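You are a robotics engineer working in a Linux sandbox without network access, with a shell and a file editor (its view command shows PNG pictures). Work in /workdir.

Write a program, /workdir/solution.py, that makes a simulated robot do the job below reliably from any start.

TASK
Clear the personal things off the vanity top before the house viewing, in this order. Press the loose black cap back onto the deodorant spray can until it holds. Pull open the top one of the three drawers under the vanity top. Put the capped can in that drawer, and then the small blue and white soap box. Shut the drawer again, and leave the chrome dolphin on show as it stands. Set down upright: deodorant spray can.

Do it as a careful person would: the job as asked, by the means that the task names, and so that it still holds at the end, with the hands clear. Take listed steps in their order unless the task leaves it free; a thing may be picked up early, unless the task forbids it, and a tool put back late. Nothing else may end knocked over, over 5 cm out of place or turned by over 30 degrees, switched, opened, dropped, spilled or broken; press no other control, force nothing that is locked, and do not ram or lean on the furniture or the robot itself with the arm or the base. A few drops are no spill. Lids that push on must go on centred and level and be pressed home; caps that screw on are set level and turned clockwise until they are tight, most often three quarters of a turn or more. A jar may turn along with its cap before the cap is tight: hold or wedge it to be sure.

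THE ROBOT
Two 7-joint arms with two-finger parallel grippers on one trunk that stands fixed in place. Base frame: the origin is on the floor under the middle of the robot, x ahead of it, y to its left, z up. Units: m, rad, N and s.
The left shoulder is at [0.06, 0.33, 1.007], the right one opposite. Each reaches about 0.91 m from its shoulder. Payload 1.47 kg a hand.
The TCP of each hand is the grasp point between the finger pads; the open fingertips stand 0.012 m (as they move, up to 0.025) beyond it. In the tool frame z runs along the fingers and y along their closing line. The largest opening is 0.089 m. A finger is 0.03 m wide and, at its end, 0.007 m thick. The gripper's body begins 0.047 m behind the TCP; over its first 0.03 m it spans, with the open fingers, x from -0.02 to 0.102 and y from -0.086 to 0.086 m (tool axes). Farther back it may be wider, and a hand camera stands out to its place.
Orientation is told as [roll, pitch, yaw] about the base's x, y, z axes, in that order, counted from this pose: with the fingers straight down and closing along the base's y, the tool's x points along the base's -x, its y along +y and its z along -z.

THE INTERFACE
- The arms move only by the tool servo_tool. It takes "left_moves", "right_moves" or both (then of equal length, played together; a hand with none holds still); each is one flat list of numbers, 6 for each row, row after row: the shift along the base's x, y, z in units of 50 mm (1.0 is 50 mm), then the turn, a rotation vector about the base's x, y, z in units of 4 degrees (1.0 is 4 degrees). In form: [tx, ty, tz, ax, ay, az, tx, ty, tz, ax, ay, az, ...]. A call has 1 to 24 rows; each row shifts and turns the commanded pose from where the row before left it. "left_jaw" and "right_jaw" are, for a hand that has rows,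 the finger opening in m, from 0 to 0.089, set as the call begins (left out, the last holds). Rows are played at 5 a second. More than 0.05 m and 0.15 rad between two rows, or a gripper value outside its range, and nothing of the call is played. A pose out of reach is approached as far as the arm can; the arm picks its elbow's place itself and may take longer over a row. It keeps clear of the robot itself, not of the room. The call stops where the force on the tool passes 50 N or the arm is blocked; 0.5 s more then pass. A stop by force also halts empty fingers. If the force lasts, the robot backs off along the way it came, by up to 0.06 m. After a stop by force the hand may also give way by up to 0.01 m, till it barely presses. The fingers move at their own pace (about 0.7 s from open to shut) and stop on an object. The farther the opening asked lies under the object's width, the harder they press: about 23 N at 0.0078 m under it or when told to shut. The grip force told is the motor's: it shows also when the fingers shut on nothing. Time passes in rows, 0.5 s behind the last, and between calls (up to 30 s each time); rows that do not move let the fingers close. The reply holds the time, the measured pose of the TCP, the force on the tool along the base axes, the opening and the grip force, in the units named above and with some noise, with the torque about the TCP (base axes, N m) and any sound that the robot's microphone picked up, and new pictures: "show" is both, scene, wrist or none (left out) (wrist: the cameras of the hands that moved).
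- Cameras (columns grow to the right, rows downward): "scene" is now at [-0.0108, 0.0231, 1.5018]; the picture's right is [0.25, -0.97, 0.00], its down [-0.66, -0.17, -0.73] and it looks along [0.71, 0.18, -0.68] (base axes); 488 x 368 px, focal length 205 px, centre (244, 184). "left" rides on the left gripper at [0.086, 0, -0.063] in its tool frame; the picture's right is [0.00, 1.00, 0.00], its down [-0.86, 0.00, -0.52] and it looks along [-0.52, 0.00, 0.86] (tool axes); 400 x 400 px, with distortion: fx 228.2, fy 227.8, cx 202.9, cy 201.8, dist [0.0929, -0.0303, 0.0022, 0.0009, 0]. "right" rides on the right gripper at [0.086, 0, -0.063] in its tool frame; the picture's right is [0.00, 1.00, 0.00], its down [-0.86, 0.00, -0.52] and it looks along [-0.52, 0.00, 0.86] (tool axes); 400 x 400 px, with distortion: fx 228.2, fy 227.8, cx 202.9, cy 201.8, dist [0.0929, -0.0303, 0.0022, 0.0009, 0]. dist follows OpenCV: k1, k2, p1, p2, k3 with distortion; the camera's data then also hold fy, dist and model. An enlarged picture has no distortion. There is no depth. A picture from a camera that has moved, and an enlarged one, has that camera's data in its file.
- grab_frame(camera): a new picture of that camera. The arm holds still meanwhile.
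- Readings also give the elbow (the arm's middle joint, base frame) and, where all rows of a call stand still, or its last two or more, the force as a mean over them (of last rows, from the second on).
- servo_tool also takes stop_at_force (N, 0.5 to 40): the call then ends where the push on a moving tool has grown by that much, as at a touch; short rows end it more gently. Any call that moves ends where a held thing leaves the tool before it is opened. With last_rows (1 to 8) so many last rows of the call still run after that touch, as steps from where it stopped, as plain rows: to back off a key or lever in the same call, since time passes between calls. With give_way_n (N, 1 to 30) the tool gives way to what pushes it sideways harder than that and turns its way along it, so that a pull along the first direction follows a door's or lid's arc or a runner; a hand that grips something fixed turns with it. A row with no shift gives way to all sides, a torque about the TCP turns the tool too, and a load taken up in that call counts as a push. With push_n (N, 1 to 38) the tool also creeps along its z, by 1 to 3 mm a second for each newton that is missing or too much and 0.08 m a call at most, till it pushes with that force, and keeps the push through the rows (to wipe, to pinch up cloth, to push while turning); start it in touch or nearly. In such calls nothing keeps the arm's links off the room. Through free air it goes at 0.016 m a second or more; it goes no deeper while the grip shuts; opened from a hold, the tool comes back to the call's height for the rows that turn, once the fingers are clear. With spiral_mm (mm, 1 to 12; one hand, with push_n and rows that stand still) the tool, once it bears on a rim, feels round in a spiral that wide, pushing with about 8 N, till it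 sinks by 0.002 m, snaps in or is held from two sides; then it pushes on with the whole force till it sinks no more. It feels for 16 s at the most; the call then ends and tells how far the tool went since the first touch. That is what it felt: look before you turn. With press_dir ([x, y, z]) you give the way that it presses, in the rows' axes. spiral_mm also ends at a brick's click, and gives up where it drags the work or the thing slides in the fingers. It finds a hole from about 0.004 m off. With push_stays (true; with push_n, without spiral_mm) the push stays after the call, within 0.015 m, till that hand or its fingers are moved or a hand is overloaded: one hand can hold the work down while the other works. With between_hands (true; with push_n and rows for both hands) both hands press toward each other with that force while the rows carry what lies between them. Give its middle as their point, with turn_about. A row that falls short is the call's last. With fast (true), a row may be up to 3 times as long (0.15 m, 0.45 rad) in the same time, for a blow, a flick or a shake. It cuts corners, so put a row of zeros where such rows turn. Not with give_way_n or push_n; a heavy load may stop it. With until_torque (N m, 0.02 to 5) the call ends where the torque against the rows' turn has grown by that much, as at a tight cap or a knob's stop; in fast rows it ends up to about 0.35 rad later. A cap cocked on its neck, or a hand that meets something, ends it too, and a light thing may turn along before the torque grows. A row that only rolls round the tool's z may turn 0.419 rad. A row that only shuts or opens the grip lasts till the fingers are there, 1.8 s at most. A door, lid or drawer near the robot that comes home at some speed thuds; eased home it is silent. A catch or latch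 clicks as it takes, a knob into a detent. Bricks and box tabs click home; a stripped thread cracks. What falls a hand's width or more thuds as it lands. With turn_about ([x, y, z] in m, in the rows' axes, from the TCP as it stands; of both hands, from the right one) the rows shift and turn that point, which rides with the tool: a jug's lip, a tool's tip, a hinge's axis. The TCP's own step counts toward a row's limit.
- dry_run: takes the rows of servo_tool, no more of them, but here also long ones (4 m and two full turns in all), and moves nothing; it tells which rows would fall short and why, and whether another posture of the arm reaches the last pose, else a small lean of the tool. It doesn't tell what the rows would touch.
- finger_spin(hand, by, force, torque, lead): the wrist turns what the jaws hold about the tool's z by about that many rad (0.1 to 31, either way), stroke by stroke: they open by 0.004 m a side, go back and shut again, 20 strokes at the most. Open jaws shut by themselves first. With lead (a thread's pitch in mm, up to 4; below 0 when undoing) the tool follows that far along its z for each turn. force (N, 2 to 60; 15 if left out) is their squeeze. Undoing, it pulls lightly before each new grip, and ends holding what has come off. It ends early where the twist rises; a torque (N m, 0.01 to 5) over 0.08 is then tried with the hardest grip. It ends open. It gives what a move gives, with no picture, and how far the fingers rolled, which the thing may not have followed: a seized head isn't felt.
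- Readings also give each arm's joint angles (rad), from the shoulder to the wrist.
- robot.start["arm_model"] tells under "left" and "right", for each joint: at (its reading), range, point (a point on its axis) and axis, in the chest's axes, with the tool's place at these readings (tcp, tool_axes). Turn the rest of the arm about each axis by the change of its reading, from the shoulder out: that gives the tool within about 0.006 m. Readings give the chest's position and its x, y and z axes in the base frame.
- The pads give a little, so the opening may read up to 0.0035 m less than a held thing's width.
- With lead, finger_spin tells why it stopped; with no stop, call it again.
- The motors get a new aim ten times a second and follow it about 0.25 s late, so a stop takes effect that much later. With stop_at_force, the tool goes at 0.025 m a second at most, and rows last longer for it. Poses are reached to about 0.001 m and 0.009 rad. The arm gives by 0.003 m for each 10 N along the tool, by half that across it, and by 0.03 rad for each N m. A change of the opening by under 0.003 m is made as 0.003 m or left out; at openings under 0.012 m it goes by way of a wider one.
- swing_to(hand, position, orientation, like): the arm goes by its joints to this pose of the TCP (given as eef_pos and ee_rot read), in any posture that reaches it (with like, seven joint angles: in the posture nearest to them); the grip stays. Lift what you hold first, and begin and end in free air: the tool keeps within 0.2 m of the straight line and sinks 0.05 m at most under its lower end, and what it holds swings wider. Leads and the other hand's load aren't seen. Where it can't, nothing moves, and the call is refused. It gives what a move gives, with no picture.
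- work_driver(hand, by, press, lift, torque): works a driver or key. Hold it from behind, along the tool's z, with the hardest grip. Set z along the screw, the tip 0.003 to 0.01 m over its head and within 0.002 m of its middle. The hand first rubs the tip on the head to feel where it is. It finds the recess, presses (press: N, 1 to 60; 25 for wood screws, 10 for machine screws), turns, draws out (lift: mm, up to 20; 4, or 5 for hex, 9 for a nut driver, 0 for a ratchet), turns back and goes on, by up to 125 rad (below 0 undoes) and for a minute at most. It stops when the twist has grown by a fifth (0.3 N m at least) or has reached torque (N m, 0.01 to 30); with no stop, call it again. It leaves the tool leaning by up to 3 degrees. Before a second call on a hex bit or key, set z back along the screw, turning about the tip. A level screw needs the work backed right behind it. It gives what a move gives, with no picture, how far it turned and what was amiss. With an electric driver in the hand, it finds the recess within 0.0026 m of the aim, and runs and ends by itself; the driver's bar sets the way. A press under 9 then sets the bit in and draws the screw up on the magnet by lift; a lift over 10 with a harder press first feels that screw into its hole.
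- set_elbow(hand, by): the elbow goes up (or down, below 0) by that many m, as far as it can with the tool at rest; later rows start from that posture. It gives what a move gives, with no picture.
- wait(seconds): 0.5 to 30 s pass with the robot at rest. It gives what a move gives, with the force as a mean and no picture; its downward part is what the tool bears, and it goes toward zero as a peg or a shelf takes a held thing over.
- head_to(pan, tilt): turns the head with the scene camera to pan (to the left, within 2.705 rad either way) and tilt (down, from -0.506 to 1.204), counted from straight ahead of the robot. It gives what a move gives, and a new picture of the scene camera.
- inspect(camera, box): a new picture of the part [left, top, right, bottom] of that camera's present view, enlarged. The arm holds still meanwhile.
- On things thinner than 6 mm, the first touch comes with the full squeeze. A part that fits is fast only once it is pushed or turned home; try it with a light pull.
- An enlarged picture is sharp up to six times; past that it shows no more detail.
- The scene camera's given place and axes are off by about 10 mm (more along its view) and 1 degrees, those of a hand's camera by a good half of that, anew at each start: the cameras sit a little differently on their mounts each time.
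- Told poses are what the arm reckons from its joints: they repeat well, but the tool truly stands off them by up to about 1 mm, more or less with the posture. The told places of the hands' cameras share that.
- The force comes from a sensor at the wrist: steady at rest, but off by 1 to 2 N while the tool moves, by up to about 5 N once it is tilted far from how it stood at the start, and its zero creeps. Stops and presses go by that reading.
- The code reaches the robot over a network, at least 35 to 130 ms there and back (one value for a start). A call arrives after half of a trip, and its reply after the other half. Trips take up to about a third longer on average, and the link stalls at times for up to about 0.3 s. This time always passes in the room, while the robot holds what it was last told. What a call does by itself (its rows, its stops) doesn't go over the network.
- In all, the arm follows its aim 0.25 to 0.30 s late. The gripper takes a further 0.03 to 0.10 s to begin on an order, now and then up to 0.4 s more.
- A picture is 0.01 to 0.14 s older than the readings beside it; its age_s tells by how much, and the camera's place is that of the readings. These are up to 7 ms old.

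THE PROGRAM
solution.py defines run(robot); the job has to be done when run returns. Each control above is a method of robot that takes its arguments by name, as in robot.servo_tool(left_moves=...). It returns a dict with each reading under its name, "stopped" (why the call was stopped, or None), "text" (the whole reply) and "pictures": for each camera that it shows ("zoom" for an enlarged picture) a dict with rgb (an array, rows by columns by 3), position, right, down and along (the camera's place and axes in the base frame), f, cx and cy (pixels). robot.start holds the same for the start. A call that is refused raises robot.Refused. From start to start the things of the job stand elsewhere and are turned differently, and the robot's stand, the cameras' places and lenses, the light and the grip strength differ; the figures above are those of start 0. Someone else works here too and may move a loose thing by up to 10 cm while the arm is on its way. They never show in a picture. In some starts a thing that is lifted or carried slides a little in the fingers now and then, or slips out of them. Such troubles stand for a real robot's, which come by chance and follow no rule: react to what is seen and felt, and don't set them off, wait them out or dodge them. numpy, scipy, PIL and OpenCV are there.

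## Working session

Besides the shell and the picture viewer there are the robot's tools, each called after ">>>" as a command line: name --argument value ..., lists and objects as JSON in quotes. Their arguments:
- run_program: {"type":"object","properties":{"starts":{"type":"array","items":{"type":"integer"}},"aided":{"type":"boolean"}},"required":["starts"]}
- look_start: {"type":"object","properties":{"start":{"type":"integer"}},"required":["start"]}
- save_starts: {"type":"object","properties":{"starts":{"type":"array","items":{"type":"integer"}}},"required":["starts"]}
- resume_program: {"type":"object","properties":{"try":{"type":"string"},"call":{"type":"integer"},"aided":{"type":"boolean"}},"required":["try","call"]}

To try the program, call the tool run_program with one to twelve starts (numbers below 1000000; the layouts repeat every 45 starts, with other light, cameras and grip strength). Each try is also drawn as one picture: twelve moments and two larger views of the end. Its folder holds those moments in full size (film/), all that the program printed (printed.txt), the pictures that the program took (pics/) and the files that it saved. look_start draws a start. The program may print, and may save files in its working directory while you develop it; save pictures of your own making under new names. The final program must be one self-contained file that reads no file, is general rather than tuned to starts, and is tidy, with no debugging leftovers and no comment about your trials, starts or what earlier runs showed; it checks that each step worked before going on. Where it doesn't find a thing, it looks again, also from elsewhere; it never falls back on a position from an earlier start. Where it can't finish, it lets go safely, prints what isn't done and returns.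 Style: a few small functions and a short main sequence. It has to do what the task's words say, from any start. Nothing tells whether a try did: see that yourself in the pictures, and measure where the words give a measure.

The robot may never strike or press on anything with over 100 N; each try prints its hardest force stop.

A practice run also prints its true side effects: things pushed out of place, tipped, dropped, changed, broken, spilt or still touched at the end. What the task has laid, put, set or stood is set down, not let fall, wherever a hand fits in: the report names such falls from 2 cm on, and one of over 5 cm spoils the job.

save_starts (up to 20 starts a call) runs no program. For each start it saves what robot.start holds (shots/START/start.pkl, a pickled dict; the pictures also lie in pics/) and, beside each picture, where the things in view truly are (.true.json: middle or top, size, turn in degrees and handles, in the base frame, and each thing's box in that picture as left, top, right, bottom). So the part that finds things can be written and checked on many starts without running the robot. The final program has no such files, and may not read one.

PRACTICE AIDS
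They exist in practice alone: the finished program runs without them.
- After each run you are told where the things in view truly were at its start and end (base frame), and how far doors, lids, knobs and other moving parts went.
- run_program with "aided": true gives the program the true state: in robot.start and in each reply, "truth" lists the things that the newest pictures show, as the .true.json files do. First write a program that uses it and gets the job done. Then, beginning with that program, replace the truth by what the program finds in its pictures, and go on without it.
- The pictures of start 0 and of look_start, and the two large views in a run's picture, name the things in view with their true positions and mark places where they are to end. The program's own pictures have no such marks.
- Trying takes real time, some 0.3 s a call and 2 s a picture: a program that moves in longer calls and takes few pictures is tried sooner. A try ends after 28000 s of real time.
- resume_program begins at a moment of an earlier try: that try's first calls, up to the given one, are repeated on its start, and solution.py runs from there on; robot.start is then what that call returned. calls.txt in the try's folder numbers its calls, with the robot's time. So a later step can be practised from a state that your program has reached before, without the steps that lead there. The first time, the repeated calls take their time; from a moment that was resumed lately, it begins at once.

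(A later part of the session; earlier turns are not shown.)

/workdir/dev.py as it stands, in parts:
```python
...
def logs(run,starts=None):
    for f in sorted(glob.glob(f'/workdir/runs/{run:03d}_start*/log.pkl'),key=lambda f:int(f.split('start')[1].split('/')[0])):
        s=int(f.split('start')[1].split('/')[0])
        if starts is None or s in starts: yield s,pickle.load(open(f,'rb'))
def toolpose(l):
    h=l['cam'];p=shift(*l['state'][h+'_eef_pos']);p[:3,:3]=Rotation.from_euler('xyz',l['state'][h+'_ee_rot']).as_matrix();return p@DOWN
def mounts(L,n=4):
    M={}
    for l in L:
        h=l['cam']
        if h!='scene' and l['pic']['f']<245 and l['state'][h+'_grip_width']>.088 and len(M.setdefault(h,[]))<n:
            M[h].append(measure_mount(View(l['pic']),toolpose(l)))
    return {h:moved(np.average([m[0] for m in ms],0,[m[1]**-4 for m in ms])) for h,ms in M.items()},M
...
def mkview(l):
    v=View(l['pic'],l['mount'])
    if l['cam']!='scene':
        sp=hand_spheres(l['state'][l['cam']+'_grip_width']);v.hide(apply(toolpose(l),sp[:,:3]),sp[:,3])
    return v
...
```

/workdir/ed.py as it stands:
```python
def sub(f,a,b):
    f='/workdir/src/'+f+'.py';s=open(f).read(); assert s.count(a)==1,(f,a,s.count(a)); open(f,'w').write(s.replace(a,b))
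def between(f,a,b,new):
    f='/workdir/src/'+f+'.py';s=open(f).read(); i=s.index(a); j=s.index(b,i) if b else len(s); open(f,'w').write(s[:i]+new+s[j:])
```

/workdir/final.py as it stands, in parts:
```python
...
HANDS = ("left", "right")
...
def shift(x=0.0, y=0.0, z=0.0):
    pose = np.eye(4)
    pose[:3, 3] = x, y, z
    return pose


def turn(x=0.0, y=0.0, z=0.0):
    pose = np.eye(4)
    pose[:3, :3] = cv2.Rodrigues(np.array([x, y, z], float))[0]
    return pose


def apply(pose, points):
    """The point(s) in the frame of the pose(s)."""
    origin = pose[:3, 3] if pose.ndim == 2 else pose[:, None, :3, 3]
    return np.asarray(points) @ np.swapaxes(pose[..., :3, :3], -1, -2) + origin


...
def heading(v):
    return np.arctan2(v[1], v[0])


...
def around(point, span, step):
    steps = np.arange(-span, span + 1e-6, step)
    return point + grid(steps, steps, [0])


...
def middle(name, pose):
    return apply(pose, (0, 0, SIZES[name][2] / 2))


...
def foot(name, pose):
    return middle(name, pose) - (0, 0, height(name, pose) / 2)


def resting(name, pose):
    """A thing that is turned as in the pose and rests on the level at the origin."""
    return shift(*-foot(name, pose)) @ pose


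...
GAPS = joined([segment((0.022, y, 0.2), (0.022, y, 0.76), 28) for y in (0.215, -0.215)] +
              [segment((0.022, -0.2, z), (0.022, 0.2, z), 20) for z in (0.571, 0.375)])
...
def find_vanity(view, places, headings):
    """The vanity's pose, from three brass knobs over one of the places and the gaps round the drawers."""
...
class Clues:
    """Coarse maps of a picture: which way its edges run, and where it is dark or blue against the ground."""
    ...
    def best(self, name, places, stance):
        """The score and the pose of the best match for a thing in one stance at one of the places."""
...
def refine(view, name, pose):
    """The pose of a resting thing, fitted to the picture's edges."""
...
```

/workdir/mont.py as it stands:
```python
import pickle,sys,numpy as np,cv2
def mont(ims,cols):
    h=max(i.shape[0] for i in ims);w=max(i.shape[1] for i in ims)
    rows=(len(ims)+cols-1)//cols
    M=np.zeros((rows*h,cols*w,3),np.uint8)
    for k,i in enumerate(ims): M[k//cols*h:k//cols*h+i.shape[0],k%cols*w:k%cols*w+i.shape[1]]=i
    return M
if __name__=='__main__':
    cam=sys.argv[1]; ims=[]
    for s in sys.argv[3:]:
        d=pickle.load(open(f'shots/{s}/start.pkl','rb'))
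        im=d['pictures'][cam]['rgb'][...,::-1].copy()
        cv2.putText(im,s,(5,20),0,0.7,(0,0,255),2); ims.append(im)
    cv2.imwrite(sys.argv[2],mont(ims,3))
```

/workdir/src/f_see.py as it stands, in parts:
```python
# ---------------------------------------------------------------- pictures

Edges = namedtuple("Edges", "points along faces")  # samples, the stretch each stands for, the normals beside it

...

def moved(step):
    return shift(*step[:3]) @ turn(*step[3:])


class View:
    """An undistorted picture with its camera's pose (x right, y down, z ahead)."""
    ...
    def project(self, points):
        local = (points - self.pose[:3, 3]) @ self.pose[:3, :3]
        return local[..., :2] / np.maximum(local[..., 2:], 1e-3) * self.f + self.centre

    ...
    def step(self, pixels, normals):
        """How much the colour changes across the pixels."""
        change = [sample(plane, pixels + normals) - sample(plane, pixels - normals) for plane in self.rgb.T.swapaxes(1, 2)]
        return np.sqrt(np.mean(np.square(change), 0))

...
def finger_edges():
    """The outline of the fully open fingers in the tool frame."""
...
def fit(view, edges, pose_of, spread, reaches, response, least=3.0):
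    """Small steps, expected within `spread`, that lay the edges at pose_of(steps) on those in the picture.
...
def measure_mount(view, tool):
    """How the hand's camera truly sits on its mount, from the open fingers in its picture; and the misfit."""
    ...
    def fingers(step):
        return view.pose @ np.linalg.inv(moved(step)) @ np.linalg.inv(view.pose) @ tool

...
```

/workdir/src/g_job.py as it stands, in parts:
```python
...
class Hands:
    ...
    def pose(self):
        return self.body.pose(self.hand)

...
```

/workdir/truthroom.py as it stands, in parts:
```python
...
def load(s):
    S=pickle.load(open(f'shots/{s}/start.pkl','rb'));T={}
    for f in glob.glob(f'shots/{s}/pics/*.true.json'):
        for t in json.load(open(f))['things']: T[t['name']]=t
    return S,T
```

```bash
cd /workdir && cat runs/021_start44/notes.txt | cut -c1-170 | head -230; echo; cat runs/021_start2/notes.txt | cut -c1-170
```

```text
27 #4 examine can -> can [ 0.268 -0.061  0.85 ] 1.0 0.75 err [-11.  12.] tilt 0
27 #5 examine soap box -> soap box [ 0.275 -0.162  0.85 ] 1.0 0.82 err [-12.  15.] tilt 0
27 #6 examine cap -> cap [ 0.152 -0.205  0.85 ] 1.0 0.85 
27 #7 examine dolphin -> dolphin [ 0.241 -0.449  0.85 ] 1.0 0.69 
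27 carry cap ('right', 0.8, [0.25, 0.25])
69 #8 track cap -> cap [ 0.166 -0.208  0.85 ] 1.0 0.94 err [-1.  1.] tilt 0
72 #9 track cap -> cap [ 0.167 -0.208  0.85 ] 1.0 0.88 err [ 0. -0.] tilt 0
75 #10 track cap -> cap [ 0.167 -0.208  0.85 ] 1.0 0.79 err [0. 0.] tilt 0
83 #11 track can -> can [ 0.283 -0.063  0.85 ] 1.0 0.87 err [-1.  0.] tilt 0
90 lower 0.0005 [ 0.6 -0.4  0.5]
92 heard snap
92 push 17 [array([-2.7,  1.2, 16.6])]
95 #11 track can -> capped can [ 0.283 -0.063  0.85 ] 1.0 0 err [-1.  0.] tilt 0
115 #14 examine capped can -> capped can [ 0.266 -0.063  0.85 ] 1.0 0.83 err [-13.  12.] tilt 0
115 #15 examine soap box -> soap box [ 0.275 -0.162  0.85 ] 1.0 0.82 err [-12.  15.] tilt 0
115 #16 examine dolphin -> dolphin [ 0.242 -0.45   0.85 ] 1.0 0.68 
115 slide 0.235 ('right', 0.6, [-0.95])
169 out 0.235
198 #20 examine capped can -> capped can [ 0.266 -0.063  0.85 ] 1.0 0.83 err [-13.  12.] tilt 0
198 #21 examine soap box -> soap box [ 0.275 -0.163  0.85 ] 1.0 0.83 err [-13.  15.] tilt 0
198 #22 examine dolphin -> dolphin [ 0.243 -0.451  0.85 ] 1.0 0.68 
198 carry capped can ('right', 2.9, [-0.6, -0.6])
242 FAILED the capped can is no longer where it was
262 #27 examine capped can -> capped can [ 0.266 -0.063  0.85 ] 1.0 0.82 err [-13.  12.] tilt 0
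262 #28 examine soap box -> soap box [ 0.275 -0.162  0.85 ] 1.0 0.82 err [-13.  15.] tilt 0
262 #29 examine dolphin -> dolphin [ 0.241 -0.45   0.85 ] 1.0 0.68 
262 carry capped can ('right', 3.1, [0.9, 0.9])
304 #30 track capped can -> capped can [ 0.282 -0.061  0.85 ] 1.0 0.82 err [-1.  2.] tilt 0
307 #31 track capped can -> capped can [ 0.283 -0.062  0.85 ] 1.0 0.91 err [-0.  1.] tilt 0
310 #32 track capped can -> capped can [ 0.284 -0.063  0.85 ] 1.0 0.81 err [-1. -1.] tilt 0
318 heard thud, thud, thud
318 FAILED the capped can slipped out of the fingers
335 #34 examine capped can -> capped can [-0.095 -0.012  0.596] 0.0 0.74 err [-17.  12.] tilt 90
335 carry capped can None
335 carry capped can None
335 carry capped can None
335 drag capped can ('right', 11.2, [-0.5])
358 #35 track capped can -> capped can [-0.083 -0.015  0.596] 0.0 0.81 err [-10.   1.] tilt 90
367 lower -0.0011 [ 0.2 -0.  -1.1]
371 push 7 [array([-0.3, -0.3, -0.4])]
395 #37 examine capped can -> capped can [-0.095 -0.018  0.596] 0.0 0.73 err [-17.  11.] tilt 90
395 carry capped can None
395 carry capped can None
395 carry capped can None
395 drag capped can ('right', 11.1, [-0.5])
416 #38 track capped can -> capped can [-0.083 -0.019  0.596] 0.0 0.81 err [-10.   2.] tilt 90
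426 lower -0.0009 [-0.1 -0.  -0.9]
430 push 7 [array([-0.7,  0. , -0.2])]
451 #40 examine capped can -> capped can [-0.097 -0.025  0.596] 0.0 0.73 err [-19.  13.] tilt 90
451 carry capped can None
451 carry capped can None
451 carry capped can None
451 drag capped can ('right', 11.3, [-0.5])
472 #41 track capped can -> capped can [-0.081 -0.025  0.596] 0.0 0.61 err [-8.  1.] tilt 90
482 lower -0.0012 [ 0.3  0.7 -1.2]
486 push 7 [array([-0.5, -0.3, -0.2])]
508 #43 examine capped can -> capped can [-0.09  -0.013  0.596] 0.0 0.78 err [-18.  12.] tilt 90
508 carry capped can None
508 carry capped can None
508 carry capped can None
508 drag capped can ('right', 11.4, [-0.5])
529 #44 track capped can -> capped can [-0.074 -0.014  0.596] 0.0 0.8 err [-7. -0.] tilt 90
538 lower -0.0009 [-0.5  0.1 -0.9]
543 push 7 [array([-0.3, -0.2, -0.1])]
564 #46 examine capped can -> capped can [-0.091 -0.024  0.596] 0.0 0.76 err [-18.  13.] tilt 90
564 carry capped can None
564 carry capped can None
564 carry capped can None
564 drag capped can ('right', 11.4, [-0.5])
584 #47 track capped can -> capped can [-0.075 -0.024  0.596] 0.0 0.8 err [-6.  1.] tilt 90
593 lower -0.0014 [-0.3  0.3 -1.4]
597 push 7 [array([-0.2,  0.2,  0. ])]
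618 #49 examine capped can -> capped can [-0.093 -0.036  0.596] 0.0 0.76 err [-17.  12.] tilt 90
618 carry capped can None
618 carry capped can None
618 carry capped can ('right', 6.5, [-0.08, -0.08])
639 #50 track capped can -> capped can [-0.087 -0.036  0.596] 0.0 0.87 err [-13.   7.] tilt 90
643 #51 track capped can -> capped can [-0.086 -0.037  0.596] 0.0 0.88 err [-14.   7.] tilt 90
646 #52 track capped can -> capped can [-0.079 -0.034  0.596] 0.0 0.8 err [-7.  3.] tilt 90
660 FAILED the capped can slipped out of the fingers
662 heard thud
674 #54 examine capped can -> capped can [-0.045 -0.071  0.596] 1.0 0.85 err [-10.   7.] tilt 0
680 #56 examine capped can -> capped can [-0.044 -0.07   0.596] 1.0 0.85 err [-9.  7.] tilt 0
686 #59 examine soap box -> soap box [ 0.275 -0.162  0.85 ] 1.0 0.82 err [-13.  15.] tilt 0
686 #60 examine dolphin -> dolphin [ 0.242 -0.451  0.85 ] 1.0 0.69 
686 carry soap box None
686 carry soap box ('right', 2.0, [0.25, 0.25])
721 #61 track soap box -> soap box [ 0.294 -0.164  0.85 ] 1.0 0.87 err [-0.  1.] tilt 0
725 #62 track soap box -> soap box [ 0.294 -0.164  0.85 ] 1.0 0.84 err [-1.  0.] tilt 0
729 #63 track soap box -> soap box [ 0.298 -0.164  0.85 ] 1.0 0.41 err [ 2. -3.] tilt 0
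741 lower 0.0005 [ 0.1 -0.4  0.5]
743 #63 track soap box -> soap box [0.07 0.06 0.85] 1.0 0.41 err [  2. 317.] tilt 0
761 #65 examine capped can -> capped can [-0.044 -0.071  0.596] 1.0 0.86 err [-9.  7.] tilt 0
768 #68 examine soap box -> soap box [0.058 0.06  0.85 ] 1.0 0.77 err [-8.  9.] tilt 0
768 #69 examine dolphin -> dolphin [ 0.242 -0.45   0.85 ] 1.0 0.68 
768 carry soap box None
768 carry soap box ('right', 1.8, [0.25, 0.25])
804 #70 track soap box -> soap box [0.069 0.06  0.85 ] 1.0 0.85 err [-1.  1.] tilt 0
808 #71 track soap box -> soap box [0.07 0.06 0.85] 1.0 0.8 err [-0.  0.] tilt 0
811 #72 track soap box -> soap box [0.07  0.059 0.85 ] 1.0 0.75 err [-1. -0.] tilt 0
816 FAILED the soap box slipped out of the fingers
832 #74 examine capped can -> capped can [-0.044 -0.071  0.596] 1.0 0.85 err [-10.   7.] tilt 0
854 #80 examine soap box -> soap box [0.058 0.06  0.85 ] 1.0 0.79 err [-8.  9.] tilt 0
854 #81 examine dolphin -> dolphin [ 0.242 -0.451  0.85 ] 1.0 0.67 
854 carry soap box None
854 carry soap box ('right', 1.8, [0.25, 0.25])
888 #82 track soap box -> soap box [0.069 0.06  0.85 ] 1.0 0.85 err [-1.  1.] tilt 0
892 #83 track soap box -> soap box [0.07 0.06 0.85] 1.0 0.81 err [-1.  0.] tilt 0
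895 #84 track soap box -> soap box [0.07 0.06 0.85] 1.0 0.76 err [-0. -0.] tilt 0
905 lower 0.0269 [-0.1 -0.1 26.9]
906 #84 track soap box -> soap box [0.07 0.06 0.85] 1.0 0.76 err [-0.  0.] tilt 0
926 #86 examine capped can -> capped can [-0.044 -0.071  0.596] 1.0 0.86 err [-9.  7.] tilt 0
933 #89 examine soap box -> soap box [0.059 0.061 0.85 ] 1.0 0.79 err [-9.  9.] tilt 0
933 #90 examine dolphin -> dolphin [ 0.242 -0.45   0.85 ] 1.0 0.7 
933 carry soap box None
933 carry soap box ('right', 1.8, [0.25, 0.25])
968 #91 track soap box -> soap box [0.069 0.061 0.85 ] 1.0 0.85 err [-1.  1.] tilt 0
972 #92 track soap box -> soap box [0.07 0.06 0.85] 1.0 0.81 err [-1.  0.] tilt 0
975 #93 track soap box -> soap box [0.071 0.06  0.85 ] 1.0 0.76 err [-1. -1.] tilt 0
985 lower 0.0006 [ 0.2 -0.1  0.6]
987 #93 track soap box -> soap box [0.07 0.06 0.85] 1.0 0.76 err [-1.  0.] tilt 0
1007 #95 examine capped can -> capped can [-0.044 -0.071  0.596] 1.0 0.85 err [-9.  7.] tilt 0
1013 #98 examine soap box -> soap box [0.059 0.06  0.85 ] 1.0 0.78 err [-8.  9.] tilt 0
1013 #99 examine dolphin -> dolphin [ 0.242 -0.45   0.85 ] 1.0 0.69 
1013 carry soap box None
1013 carry soap box ('right', 1.8, [0.25, 0.25])
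1049 #100 track soap box -> soap box [0.069 0.06  0.85 ] 1.0 0.86 err [-1.  1.] tilt 0
1053 #101 track soap box -> soap box [0.07 0.06 0.85] 1.0 0.81 err [-0.  0.] tilt 0
1056 #102 track soap box -> soap box [0.071 0.06  0.85 ] 1.0 0.75 err [ 0. -1.] tilt 0
1067 lower 0.0004 [ 0.9 -0.3  0.4]
1068 #102 track soap box -> soap box [0.07 0.06 0.85] 1.0 0.75 err [-0.  0.] tilt 0
1089 #104 examine capped can -> capped can [-0.044 -0.071  0.596] 1.0 0.86 err [-9.  7.] tilt 0
1096 #107 examine soap box -> soap box [0.06  0.061 0.85 ] 1.0 0.79 err [-8.  9.] tilt 0
1096 #108 examine dolphin -> dolphin [ 0.242 -0.45   0.85 ] 1.0 0.68 
1096 carry soap box None
1096 carry soap box ('right', 1.8, [0.25, 0.25])
1133 #109 track soap box -> soap box [0.07  0.061 0.85 ] 1.0 0.85 err [-0.  1.] tilt 0
1136 #110 track soap box -> soap box [0.071 0.06  0.85 ] 1.0 0.8 err [-0.  1.] tilt 0
1140 #111 track soap box -> soap box [0.072 0.06  0.85 ] 1.0 0.75 err [-0. -0.] tilt 0
1150 lower 0.0002 [ 0.1 -0.5  0.2]
1152 #111 track soap box -> soap box [0.07 0.06 0.85] 1.0 0.75 err [-1.  1.] tilt 0
1173 #113 examine capped can -> capped can [-0.044 -0.071  0.596] 1.0 0.85 err [-9.  7.] tilt 0
1180 #116 examine soap box -> soap box [0.059 0.06  0.85 ] 1.0 0.78 err [-8.  9.] tilt 0
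1180 #117 examine dolphin -> dolphin [ 0.242 -0.45   0.85 ] 1.0 0.69 
1180 carry soap box None
1180 carry soap box ('right', 1.8, [0.25, 0.25])
1217 #118 track soap box -> soap box [0.069 0.06  0.85 ] 1.0 0.85 err [-1.  1.] tilt 0
1220 #119 track soap box -> soap box [0.07 0.06 0.85] 1.0 0.81 err [-0. -0.] tilt 0
1223 #120 track soap box -> soap box [0.071 0.059 0.85 ] 1.0 0.75 err [-0. -1.] tilt 0
1234 lower 0.0009 [ 0.3 -0.3  0.9]
1235 #120 track soap box -> soap box [0.07 0.06 0.85] 1.0 0.75 err [-0.  0.] tilt 0
1254 #122 examine capped can -> capped can [-0.044 -0.071  0.596] 1.0 0.85 err [-9.  7.] tilt 0
1261 #125 examine soap box -> soap box [0.059 0.06  0.85 ] 1.0 0.79 err [-9.  9.] tilt 0
1261 #126 examine dolphin -> dolphin [ 0.241 -0.45   0.85 ] 1.0 0.69 
1261 carry soap box None
1261 carry soap box ('right', 1.8, [0.25, 0.25])
1297 #127 track soap box -> soap box [0.07 0.06 0.85] 1.0 0.85 err [-1.  2.] tilt 0
1300 #128 track soap box -> soap box [0.07 0.06 0.85] 1.0 0.81 err [-1.  1.] tilt 0
1303 #129 track soap box -> soap box [0.071 0.06  0.85 ] 1.0 0.76 err [-1.  0.] tilt 0
1314 lower 0.0009 [-0.  -0.2  0.9]
1315 #129 track soap box -> soap box [0.07 0.06 0.85] 1.0 0.76 err [-1.  1.] tilt 0
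1336 #131 examine capped can -> capped can [-0.044 -0.071  0.596] 1.0 0.85 err [-9.  7.] tilt 0
1342 #134 examine soap box -> soap box [0.06 0.06 0.85] 1.0 0.78 err [-8.  8.] tilt 0
1342 #135 examine dolphin -> dolphin [ 0.242 -0.451  0.85 ] 1.0 0.69 
1342 carry soap box None
1342 carry soap box ('right', 1.8, [0.25, 0.25])
1377 #136 track soap box -> soap box [0.07 0.06 0.85] 1.0 0.85 err [-1.  1.] tilt 0
1380 #137 track soap box -> soap box [0.071 0.059 0.85 ] 1.0 0.81 err [-1. -0.] tilt 0
1384 #138 track soap box -> soap box [0.072 0.059 0.85 ] 1.0 0.76 err [-1. -1.] tilt 0
1393 lower 0.0051 [ 0.6 -0.6  5.1]
1395 #138 track soap box -> soap box [0.07 0.06 0.85] 1.0 0.76 err [-1.  1.] tilt 0
1414 #140 examine capped can -> capped can [-0.044 -0.071  0.596] 1.0 0.85 err [-9.  7.] tilt 0
1420 #143 examine soap box -> soap box [0.059 0.06  0.85 ] 1.0 0.79 err [-8.  9.] tilt 0
1420 #144 examine dolphin -> dolphin [ 0.242 -0.45   0.85 ] 1.0 0.7 
1420 carry soap box None
1420 carry soap box ('right', 1.8, [0.25, 0.25])
1456 #145 track soap box -> soap box [0.07 0.06 0.85] 1.0 0.85 err [-1.  1.] tilt 0
1460 #146 track soap box -> soap box [0.071 0.06  0.85 ] 1.0 0.81 err [-0.  0.] tilt 0
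1463 #147 track soap box -> soap box [0.072 0.059 0.85 ] 1.0 0.75 err [-0. -0.] tilt 0
1473 lower 0.0004 [0.4 0.1 0.4]
1475 #147 track soap box -> soap box [0.07 0.06 0.85] 1.0 0.75 err [-1.  1.] tilt 0
1495 #149 examine capped can -> capped can [-0.044 -0.071  0.596] 1.0 0.86 err [-9.  7.] tilt 0
1502 #152 examine soap box -> soap box [0.059 0.061 0.85 ] 1.0 0.79 err [-8.  8.] tilt 0
1502 #153 examine dolphin -> dolphin [ 0.241 -0.45   0.85 ] 1.0 0.7 
1502 carry soap box None
1502 carry soap box ('right', 1.8, [0.25, 0.25])
1538 #154 track soap box -> soap box [0.07  0.061 0.85 ] 1.0 0.85 err [-1.  1.] tilt 0
1541 #155 track soap box -> soap box [0.07 0.06 0.85] 1.0 0.81 err [-1.  0.] tilt 0
1545 #156 track soap box -> soap box [0.071 0.06  0.85 ] 1.0 0.76 err [-0. -0.] tilt 0
1554 lower 0.0056 [ 0.4 -0.1  5.6]
1556 #156 track soap box -> soap box [0.07 0.06 0.85] 1.0 0.76 err [-1.  0.] tilt 0
1576 #158 examine capped can -> capped can [-0.044 -0.071  0.596] 1.0 0.85 err [-9.  7.] tilt 0
1582 #161 examine soap box -> soap box [0.06 0.06 0.85] 1.0 0.79 err [-8.  8.] tilt 0
1582 #162 examine dolphin -> dolphin [ 0.243 -0.45   0.85 ] 1.0 0.69 
1582 carry soap box None
1582 carry soap box ('right', 1.8, [0.25, 0.25])
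1620 #163 track soap box -> soap box [0.07 0.06 0.85] 1.0 0.85 err [-1.  1.] tilt 0
1624 #164 track soap box -> soap box [0.071 0.06  0.85 ] 1.0 0.81 err [-1.  0.] tilt 0
1627 #165 track soap box -> soap box [0.072 0.059 0.85 ] 1.0 0.76 err [-0. -1.] tilt 0
1637 lower 0.0007 [ 1.  -0.1  0.7]
1638 #165 track soap box -> soap box [0.07 0.06 0.85] 1.0 0.76 err [-1.  1.] tilt 0
1659 #167 examine capped can -> capped can [-0.044 -0.071  0.596] 1.0 0.85 err [-9.  7.] tilt 0
1665 #170 examine soap box -> soap box [0.059 0.061 0.85 ] 1.0 0.78 err [-8.  9.] tilt 0
1665 #171 examine dolphin -> dolphin [ 0.243 -0.45   0.85 ] 1.0 0.68 
1665 carry soap box None
1665 carry soap box ('right', 1.8, [0.25, 0.25])
1702 #172 track soap box -> soap box [0.07 0.06 0.85] 1.0 0.85 err [-1.  2.] tilt 0
1705 #173 track soap box -> soap box [0.071 0.06  0.85 ] 1.0 0.81 err [-0.  1.] tilt 0
1708 #174 track soap box -> soap box [0.072 0.06  0.85 ] 1.0 0.75 err [0. 0.] tilt 0
1719 lower 0.0001 [0.4 0.3 0.1]
1720 #174 track soap box -> soap box [0.07 0.06 0.85] 1.0 0.75 err [-1.  1.] tilt 0
1741 #176 examine capped can -> capped can [-0.044 -0.071  0.596] 1.0 0.86 err [-10.   7.] tilt 0
1747 #179 examine soap box -> soap box [0.059 0.061 0.85 ] 1.0 0.78 err [-8.  9.] tilt 0
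1747 #180 examine dolphin -> dolphin [ 0.243 -0.45   0.85 ] 1.0 0.69 
1747 carry soap box None
1747 carry soap box ('right', 1.8, [0.25, 0.25])
1784 #181 track soap box -> soap box [0.069 0.061 0.85 ] 1.0 0.85 err [-1.  1.] tilt 0
1788 #182 track soap box -> soap box [0.07 0.06 0.85] 1.0 0.81 err [-1.  0.] tilt 0
1791 #183 track soap box -> soap box [0.071 0.06  0.85 ] 1.0 0.75 err [-0. -0.] tilt 0
1801 lower 0.0008 [ 0.2 -1.2  0.8]
1803 #183 track soap box -> soap box [0.07 0.06 0.85] 1.0 0.75 err [-1.  0.] tilt 0
1823 #185 examine capped can -> capped can [-0.044 -0.071  0.596] 1.0 0.85 err [-9.  7.] tilt 0
1829 #188 examine soap box -> soap box [0.06 0.06 0.85] 1.0 0.79 err [-7.  8.] tilt 0
1829 #189 examine dolphin -> dolphin [ 0.242 -0.45   0.85 ] 1.0 0.68 
1829 carry soap box None
1829 carry soap box ('right', 1.8, [0.25, 0.25])
1864 #190 track soap box -> soap box [0.07 0.06 0.85] 1.0 0.85 err [-1.  1.] tilt 0
1868 #191 track soap box -> soap box [0.071 0.059 0.85 ] 1.0 0.8 err [0. 0.] tilt 0
1871 #192 track soap box -> soap box [0.071 0.059 0.85 ] 1.0 0.76 err [ 0. -0.] tilt 0
1881 lower 0.001 [ 0.3 -0.3  1. ]

31 #4 examine can -> can [ 0.152 -0.297  0.85 ] 1.0 0.72 err [ 6. -1.] tilt 0
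31 #5 examine soap box -> soap box [0.296 0.011 0.85 ] 1.0 0.82 err [8. 1.] tilt 0
31 #6 examine cap -> cap [ 0.151 -0.21   0.85 ] 1.0 0.86 
31 #7 examine dolphin -> dolphin [ 0.243 -0.46   0.85 ] 1.0 0.67 
31 carry cap ('right', 1.0, [0.7, 0.7])
65 #8 track cap -> cap [ 0.145 -0.21   0.85 ] 1.0 0.88 err [ 1. -0.] tilt 0
68 #9 track cap -> cap [ 0.144 -0.21   0.85 ] 1.0 0.95 err [0. 0.] tilt 0
72 #10 track cap -> cap [ 0.145 -0.21   0.85 ] 1.0 0.91 err [ 0. -0.] tilt 0
78 #11 track can -> can [ 0.146 -0.296  0.85 ] 1.0 0.73 err [ 1. -0.] tilt 0
86 lower 0.001 [ 0.1 -0.3  1. ]
88 heard snap
88 push 17 [array([-4.2, -1.7, 16.7])]
91 #11 track can -> capped can [ 0.146 -0.296  0.85 ] 1.0 0 err [ 1. -0.] tilt 0
99 #14 examine capped can -> capped can [ 0.152 -0.297  0.85 ] 1.0 0.8 err [5. 0.] tilt 0
99 #15 examine soap box -> soap box [0.295 0.011 0.85 ] 1.0 0.82 err [7. 1.] tilt 0
99 #16 examine dolphin -> dolphin [ 0.242 -0.459  0.85 ] 1.0 0.69 
99 slide 0.275 ('right', 4.7, [-0.75])
138 FAILED stopped in row 7 (right hand): the force on the tool changed by as much as was asked; the commanded pose now lies on the row's line, as far along as the tool g
144 slide 0.275 ('right', 4.7, [-0.75])
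154 FAILED stopped in row 7 (right hand): the force on the tool changed by as much as was asked; the commanded pose now lies on the row's line, as far along as the tool g
160 slide 0.275 ('right', 4.7, [-0.75])
169 FAILED stopped in row 7 (right hand): the force on the tool changed by as much as was asked; the commanded pose now lies on the row's line, as far along as the tool g
176 slide 0.275 ('right', 4.7, [-0.75])
185 FAILED stopped in row 7 (right hand): the force on the tool changed by as much as was asked; the commanded pose now lies on the row's line, as far along as the tool g
192 slide 0.275 ('right', 4.7, [-0.75])
201 FAILED stopped in row 7 (right hand): the force on the tool changed by as much as was asked; the commanded pose now lies on the row's line, as far along as the tool g
208 slide 0.275 ('right', 4.7, [-0.75])
217 FAILED stopped in row 7 (right hand): the force on the tool changed by as much as was asked; the commanded pose now lies on the row's line, as far along as the tool g
223 FAILED stopped in row 7 (right hand): the force on the tool changed by as much as was asked; the commanded pose now lies on the row's line, as far along as the tool g
```

```bash
cd /workdir && export OMP_NUM_THREADS=1 OPENBLAS_NUM_THREADS=1 && cat > e1.py <<'E'
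from ed import *
sub('f_see','''def moved(step):
    return shift(*step[:3]) @ turn(*step[3:])
''','''def moved(step):
    """A hand camera's step from its told place: a shift, and a turn about the point between the fingers."""
    return shift(*step[:3]) @ TCP_IN_CAMERA @ turn(*step[3:]) @ np.linalg.inv(TCP_IN_CAMERA)
''')
sub('f_see','''Edges = namedtuple(''','''TCP_IN_CAMERA = shift(0, 0.041, 0.099)
Edges = namedtuple(''')
E
python e1.py; cat > t6.py <<'E'
from dev import *
R=[]
for run in (18,19,20,21):
  for s,L in logs(run):
    l=[l for l in L if l['name'].startswith('measure_vanity')][0];h=l['cam'];tool=toolpose(l)
    st,m=measure_mount(View(l['pic']),tool);l['mount']=moved(st);v=mkview(l)
    p=find_vanity(v,around(l['vanity'][:3,3],.08,.003),heading(l['vanity'][:3,0])+np.arange(-.15,.15,.015))
    def pose_of(s): return v.pose@np.linalg.inv(moved(np.r_[0,0,0,s[3:]]))@np.linalg.inv(v.pose)@p@shift(*s[:2])@turn(z=s[2])
    q,ms,ln=fit(v,GAPS,pose_of,np.array([.02,.02,.05,.012,.012,.012]),(3,2,1.5),v.groove,2.)
    st2=st+np.r_[0,0,0,q[3:]];out=f'{run}/{s} {h[0]} {(st*1e3).round()} {m:.2f} d {(q[3:]*1e3).round()}'
    E=[]
    for k in [k for k in L if k['name'] in('examine can','examine soap box','track cap','track can') and k['cam']==h][:6]:
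        n=k['name'].split(' ',1)[1];T=[t for t in k['truth'] if t['name']=={'cap':'lid','can':'deodorant can'}.get(n,n)]
        if not T or not k.get('scores'): continue
        g=max([x for x in k['scores'] if x[0]==n],key=lambda x:x[1])[2];e=[]
        for S in(st,st2):
            k['mount']=moved(S);w=mkview(k);C=Clues(w,g[:3,3]);P=C.best(n,around(foot(n,g),.024,.003),resting(n,g)[None])[1];P=refine(w,n,P)
            e.append(np.linalg.norm((middle(n,P)-T[0]['centre'])[:2])*1e3)
        out+=f" | {k['name'][0]}{n[:3]} {e[0]:.1f}>{e[1]:.1f}";R.append((k['name'][0]=='e',*e))
    print(out,flush=True)
R=np.array(R)
for f in(0,1): print(f,R[R[:,0]==f].mean(0),R[R[:,0]==f].max(0))
E
python t6.py
```

```text
18/0 r [ 1.  8.  0. -2. -1. -1.] 0.06 d [ 1. -1.  0.] | ecan 1.2>0.8 | esoa 1.6>1.1 | tcap 0.8>0.7 | tcap 1.6>0.4 | tcap 0.3>0.3 | tcan 0.9>0.8
18/5 r [ 3.  3.  1. -6. -2. -8.] 0.12 d [ 7.  2. -0.] | ecan 1.2>2.1 | esoa 2.2>2.4 | tcap 3.8>2.8 | tcap 3.3>2.6 | tcap 2.7>3.0 | tcan 3.8>3.2
19/0 r [ 0.  7.  1. -3. -2. -2.] 0.07 d [ 2. -0.  0.] | ecan 1.5>1.9 | esoa 1.3>0.1
19/11 r [-2.  2. -0.  6. -4. -1.] 0.12 d [-3. -3.  1.] | ecan 2.3>0.6 | esoa 2.9>1.0
20/3 r [ 0. -7.  2.  5.  0. -8.] 0.32 d [10. -9.  1.] | ecan 3.8>2.5 | esoa 9.1>3.3 | tcap 2.2>2.4 | tcap 1.3>1.8 | tcap 2.5>2.8 | tcan 2.5>2.2
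20/5 r [  3.   3.   1.  -5.  -3. -10.] 0.12 d [ 7.  2. -1.] | ecan 1.2>1.8 | esoa 2.2>1.7 | tcap 3.3>2.3 | tcap 3.8>3.1 | tcap 3.8>4.3 | tcan 3.5>3.0
20/7 r [ 2.  5.  5.  8.  2. -5.] 0.08 d [ 1.  3. -1.] | ecan 1.0>1.5 | esoa 1.0>1.7 | esoa 1.1>1.6 | esoa 0.7>1.6 | esoa 1.0>1.6
20/8 l [ 1.  4.  2. -2. -7.  1.] 0.40 d [-4.  3. -1.] | tcap 1.1>0.8 | tcap 1.0>0.7 | tcap 1.0>1.0 | tcan 0.7>0.2 | ecan 325.4>322.4 | ecan 325.8>322.7
20/10 r [-1.  6. 15. -2. -2. -4.] 0.06 d [ 3.  4. -0.] | ecan 4.4>6.2 | esoa 0.7>2.2 | esoa 0.7>2.3 | esoa 0.8>2.6 | esoa 0.9>2.4 | esoa 0.3>2.4
20/46 r [-2. -0.  6.  6.  5. -1.] 0.07 d [ 2.  4. -1.] | ecan 1.4>0.2 | esoa 1.4>1.3 | tcan 1.1>1.0 | tcan 0.6>0.6 | tcan 0.5>0.5 | ecan 1.8>1.0
21/2 r [ 6.  5. -6. 11. -1. -2.] 0.14 d [-8.  1. -0.] | ecan 4.8>1.1 | esoa 5.5>0.1 | tcap 0.8>0.6 | tcap 0.6>0.9 | tcap 0.5>0.5 | tcan 0.7>0.6
21/9 r [-1.  7. -6.  6.  6. 12.] 0.09 d [-1.  0. -0.] | ecan 1.1>0.8 | esoa 1.8>1.5 | tcap 0.6>0.5 | tcap 0.2>0.2 | tcap 0.2>0.2 | tcan 0.7>0.8
21/13 l [ 1.  1.  3.  4.  0. -5.] 0.38 d [ 5.  5. -1.]
21/44 l [-4.  5. -1.  3. -3. -2.] 0.83 d [-5.  1. -0.] | ecan 7.9>2.9 | esoa 5.3>4.1 | esoa 6.0>4.2 | esoa 6.0>4.7 | esoa 5.8>4.1 | esoa 6.1>4.6
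0 [0.         1.63073128 1.44351943] [0.         3.84690819 4.34799461]
1 [ 1.         19.71640034 18.97425947] [  1.         325.77116367 322.68066493]
```

```bash
cd /workdir && export OMP_NUM_THREADS=1 OPENBLAS_NUM_THREADS=1 && cat > t7.py <<'E'
from dev import *
ims=[]
for run,s in ((21,44),(20,5),(20,3),(21,13)):
  for _,L in logs(run,[s]):
    n=0
    for i,l in enumerate(L):
        h=l['cam']
        if h!='scene' and l['pic']['f']<245 and l['state'][h+'_grip_width']>.088 and n<7:
            st,m=measure_mount(View(l['pic']),toolpose(l));n+=1
            print(run,s,i,h,l['name'],(st*1e3).round(1),round(m,2),l['pic']['rgb'].shape,round(l['pic']['f']))
            if n<=3:
                v=View(l['pic'],moved(st));im=cv2.resize(l['pic']['rgb'][...,::-1],None,fx=1,fy=1).copy()
                px=v.project(apply(toolpose(l),finger_edges().points))
                for p in px: cv2.circle(im,(p-.5).round().astype(int).tolist(),1,(0,0,255),-1)
                cv2.putText(im,f'{s}/{i} {h} {m:.2f}',(5,15),0,.5,(0,0,255));ims.append(im)
cv2.imwrite('v/a.png',mont(ims,4))
E
python t7.py
```

```text
21 44 1 left measure_vanity [-4.3  5.2 -1.4  2.8 -2.7 -2.1] 0.83 (400, 400, 3) 239
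21 44 8 right track cap [ 0.1  2.2  0.4  3.  -1.8 -4.8] 0.33 (400, 400, 3) 239
21 44 23 right track capped can [-0.1  1.4 -0.5 -3.  -4.5 -5.1] 0.24 (400, 400, 3) 239
21 44 30 right track capped can [ 0.4  2.3  0.3 -1.2 -5.2 -6.6] 0.07 (400, 400, 3) 239
21 44 35 right track capped can [-0.4  1.6 -0.2 -4.  -1.2 -4.3] 0.27 (400, 400, 3) 239
21 44 38 right track capped can [-0.5  1.7  0.3 -1.6 -1.9 -5. ] 0.23 (400, 400, 3) 239
21 44 41 right track capped can [-0.3  1.5 -0.9 -6.1 -3.  -3.2] 0.3 (400, 400, 3) 239
20 5 1 right measure_vanity [ 3.2  3.4  0.6 -5.5 -2.8 -9.7] 0.12 (400, 400, 3) 239
20 5 8 right track cap [  1.9   2.7   0.7  -4.2  -5.1 -11.9] 0.07 (400, 400, 3) 239
20 5 23 left track capped can [-1.7  5.8 16.2  6.   6.2 -6.4] 0.07 (400, 400, 3) 239
20 5 34 left track soap box [-1.2  6.1 16.   6.4  5.6 -7.2] 0.07 (400, 400, 3) 239
20 5 40 left measure_drawer [-1.2  6.4 16.1  2.2  5.9 -6.7] 0.11 (400, 400, 3) 239
20 3 1 right measure_vanity [ 0.1 -7.2  1.6  5.2  0.2 -7.6] 0.32 (400, 400, 3) 239
20 3 8 right track cap [ 0.4 -7.8  1.6  8.6  1.5 -9.2] 0.19 (400, 400, 3) 239
20 3 23 right track capped can [ 0.6 -7.2  1.7  6.7  0.9 -7.9] 0.14 (400, 400, 3) 239
21 13 1 left measure_vanity [ 1.1  1.2  2.7  3.9  0.1 -5. ] 0.38 (400, 400, 3) 239
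21 13 2 right survey_top [-1.3 -0.4  8.1  9.8  1.  -0.7] 0.36 (400, 400, 3) 239
21 13 9 right track cap [-1.3  0.1  8.6  9.8  2.2 -1.5] 0.26 (400, 400, 3) 239
21 13 24 left track capped can [ 1.7  1.1  2.8  7.9  3.5 -7.6] 0.09 (400, 400, 3) 239
21 13 35 left track soap box [ 1.3  0.7  2.6  6.8  3.9 -5.7] 0.17 (400, 400, 3) 239
21 13 41 left measure_drawer [ 1.2  0.7  2.7  4.6  0.3 -6.1] 0.41 (400, 400, 3) 239
```

View /workdir/v/a.png

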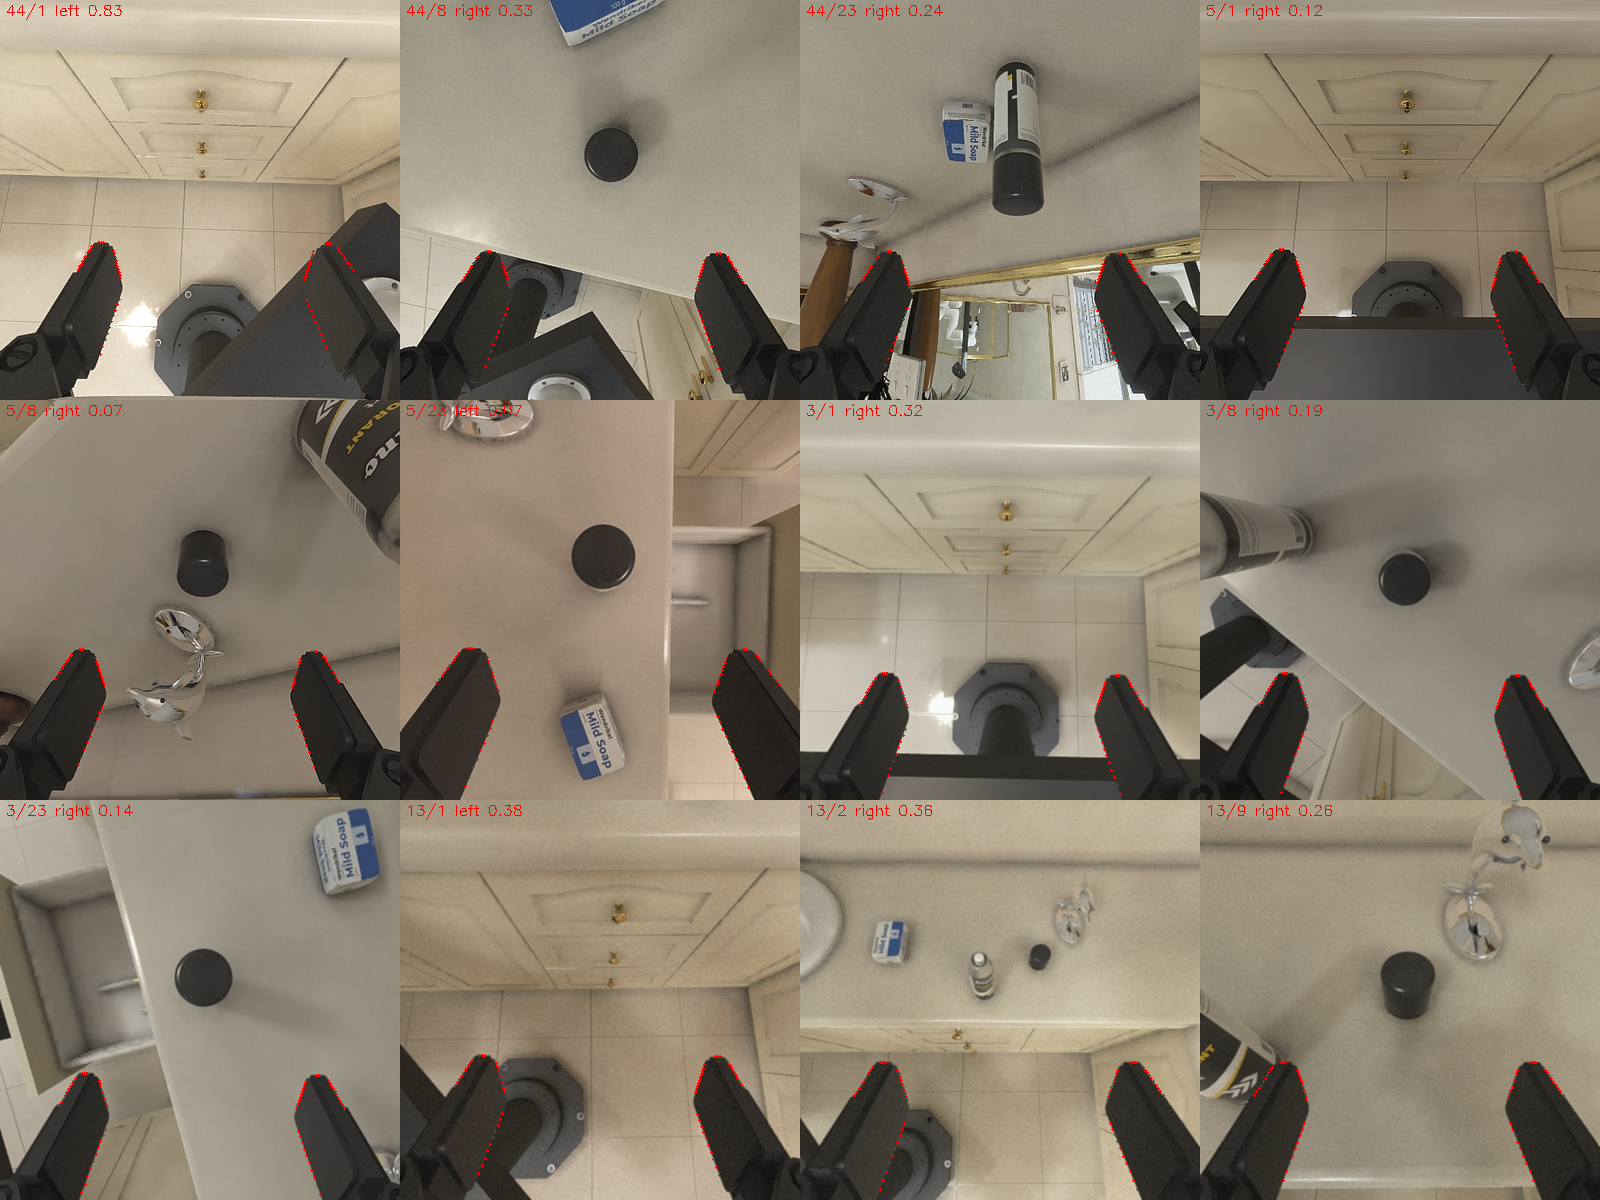

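```bash
cd /workdir && export OMP_NUM_THREADS=1 OPENBLAS_NUM_THREADS=1 && cat > t8.py <<'E'
from dev import *
ims=[];R=[]
for s in range(45):
    S=pickle.load(open(f'shots/{s}/start.pkl','rb'));out=f'{s}'
    for h in HANDS:
        p=dict(S['pictures'][h]);K=np.array([[p['f'],0,p['cx']-.5],[0,p.get('fy',p['f']),p['cy']-.5],[0,0,1]])
        K2=np.array([[239,0,199.5],[0,239,199.5],[0,0,1]])
        p['rgb']=cv2.undistort(p['rgb'],K,np.array(p['dist']),None,K2);p.update(f=239,cx=200,cy=200)
        tool=toolpose(dict(cam=h,state=S));st,m=measure_mount(View(p),tool);R.append(m)
        out+=f' {h[0]} {m:.2f}'
        if s in(0,2,5,8,13,14,28,44):
            v=View(p,moved(st));im=p['rgb'][...,::-1].copy()
            for q in v.project(apply(tool,finger_edges().points)): cv2.circle(im,(q-.5).round().astype(int).tolist(),1,(0,0,255),-1)
            cv2.putText(im,f'{s} {h} {m:.2f}',(5,15),0,.5,(0,0,255));ims.append(im);out+=str((st*1e3).round(1))
    print(out)
print(np.percentile(R,[10,50,75,90,100]))
cv2.imwrite('v/a.png',cv2.resize(mont(ims,4),None,fx=.75,fy=.75,interpolation=cv2.INTER_AREA))
E
python t8.py
```

```text
0 l 0.10[ 1.8 -4.4 -0.3  7.3 -1.5  5.2] r 0.06[ 0.8  6.8  0.6 -1.  -4.8 -2.4]
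1 l 0.06 r 0.15
2 l 0.45[ 1.   1.1 15.1  1.3 -6.7 -3.1] r 0.12[ 6.9  4.2 -6.1  3.4  0.2 -3. ]
3 l 0.41 r 0.14
4 l 0.11 r 0.22
5 l 0.13[-1.5  6.4 16.   4.2  1.7 -7.7] r 0.09[ 1.9  2.   1.2 -2.9 -5.9 -9.4]
6 l 0.26 r 0.08
7 l 0.23 r 0.19
8 l 0.08[ 0.9  4.1  1.7 -0.8 -1.6 -0.1] r 0.19[ 2.8 -6.5  5.6  3.5 -2.   1.7]
9 l 0.14 r 0.10
10 l 0.14 r 0.08
11 l 0.15 r 0.12
12 l 0.09 r 0.11
13 l 0.09[ 1.4  0.7  2.7  6.5  2.3 -9.2] r 0.12[-2.4 -0.1  8.5 10.1  1.8 -2.9]
14 l 0.18[-6.2 -3.4  7.9  2.7  3.2  3.9] r 0.08[-2.8 -2.2  3.   1.  -4.8  2.1]
15 l 0.14 r 0.07
16 l 0.06 r 0.16
17 l 0.19 r 0.29
18 l 0.31 r 0.11
19 l 0.07 r 0.06
20 l 0.21 r 0.14
21 l 0.13 r 0.19
22 l 0.33 r 0.09
23 l 0.07 r 0.09
24 l 0.06 r 0.09
25 l 0.14 r 0.20
26 l 0.08 r 0.28
27 l 0.37 r 0.09
28 l 0.15[ 6.9 -1.6 -4.1  5.1  9.  -2.5] r 0.07[ 2.9  2.5 -4.5  0.1  4.3 -6.4]
29 l 0.19 r 0.12
30 l 0.12 r 0.13
31 l 0.18 r 0.08
32 l 0.09 r 0.13
33 l 0.07 r 0.08
34 l 0.07 r 0.96
35 l 0.30 r 0.14
36 l 0.29 r 0.10
37 l 0.22 r 0.08
38 l 0.08 r 0.07
39 l 0.24 r 0.11
40 l 0.32 r 0.08
41 l 0.26 r 0.11
42 l 0.11 r 0.07
43 l 0.09 r 0.07
44 l 0.06[-5.   5.6 -1.1 -4.9 -5.2 -9.6] r 0.06[ 0.3  1.6  0.3 -0.4 -4.8 -6.9]
[0.06778611 0.11542459 0.18633647 0.28663153 0.95672739]
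```

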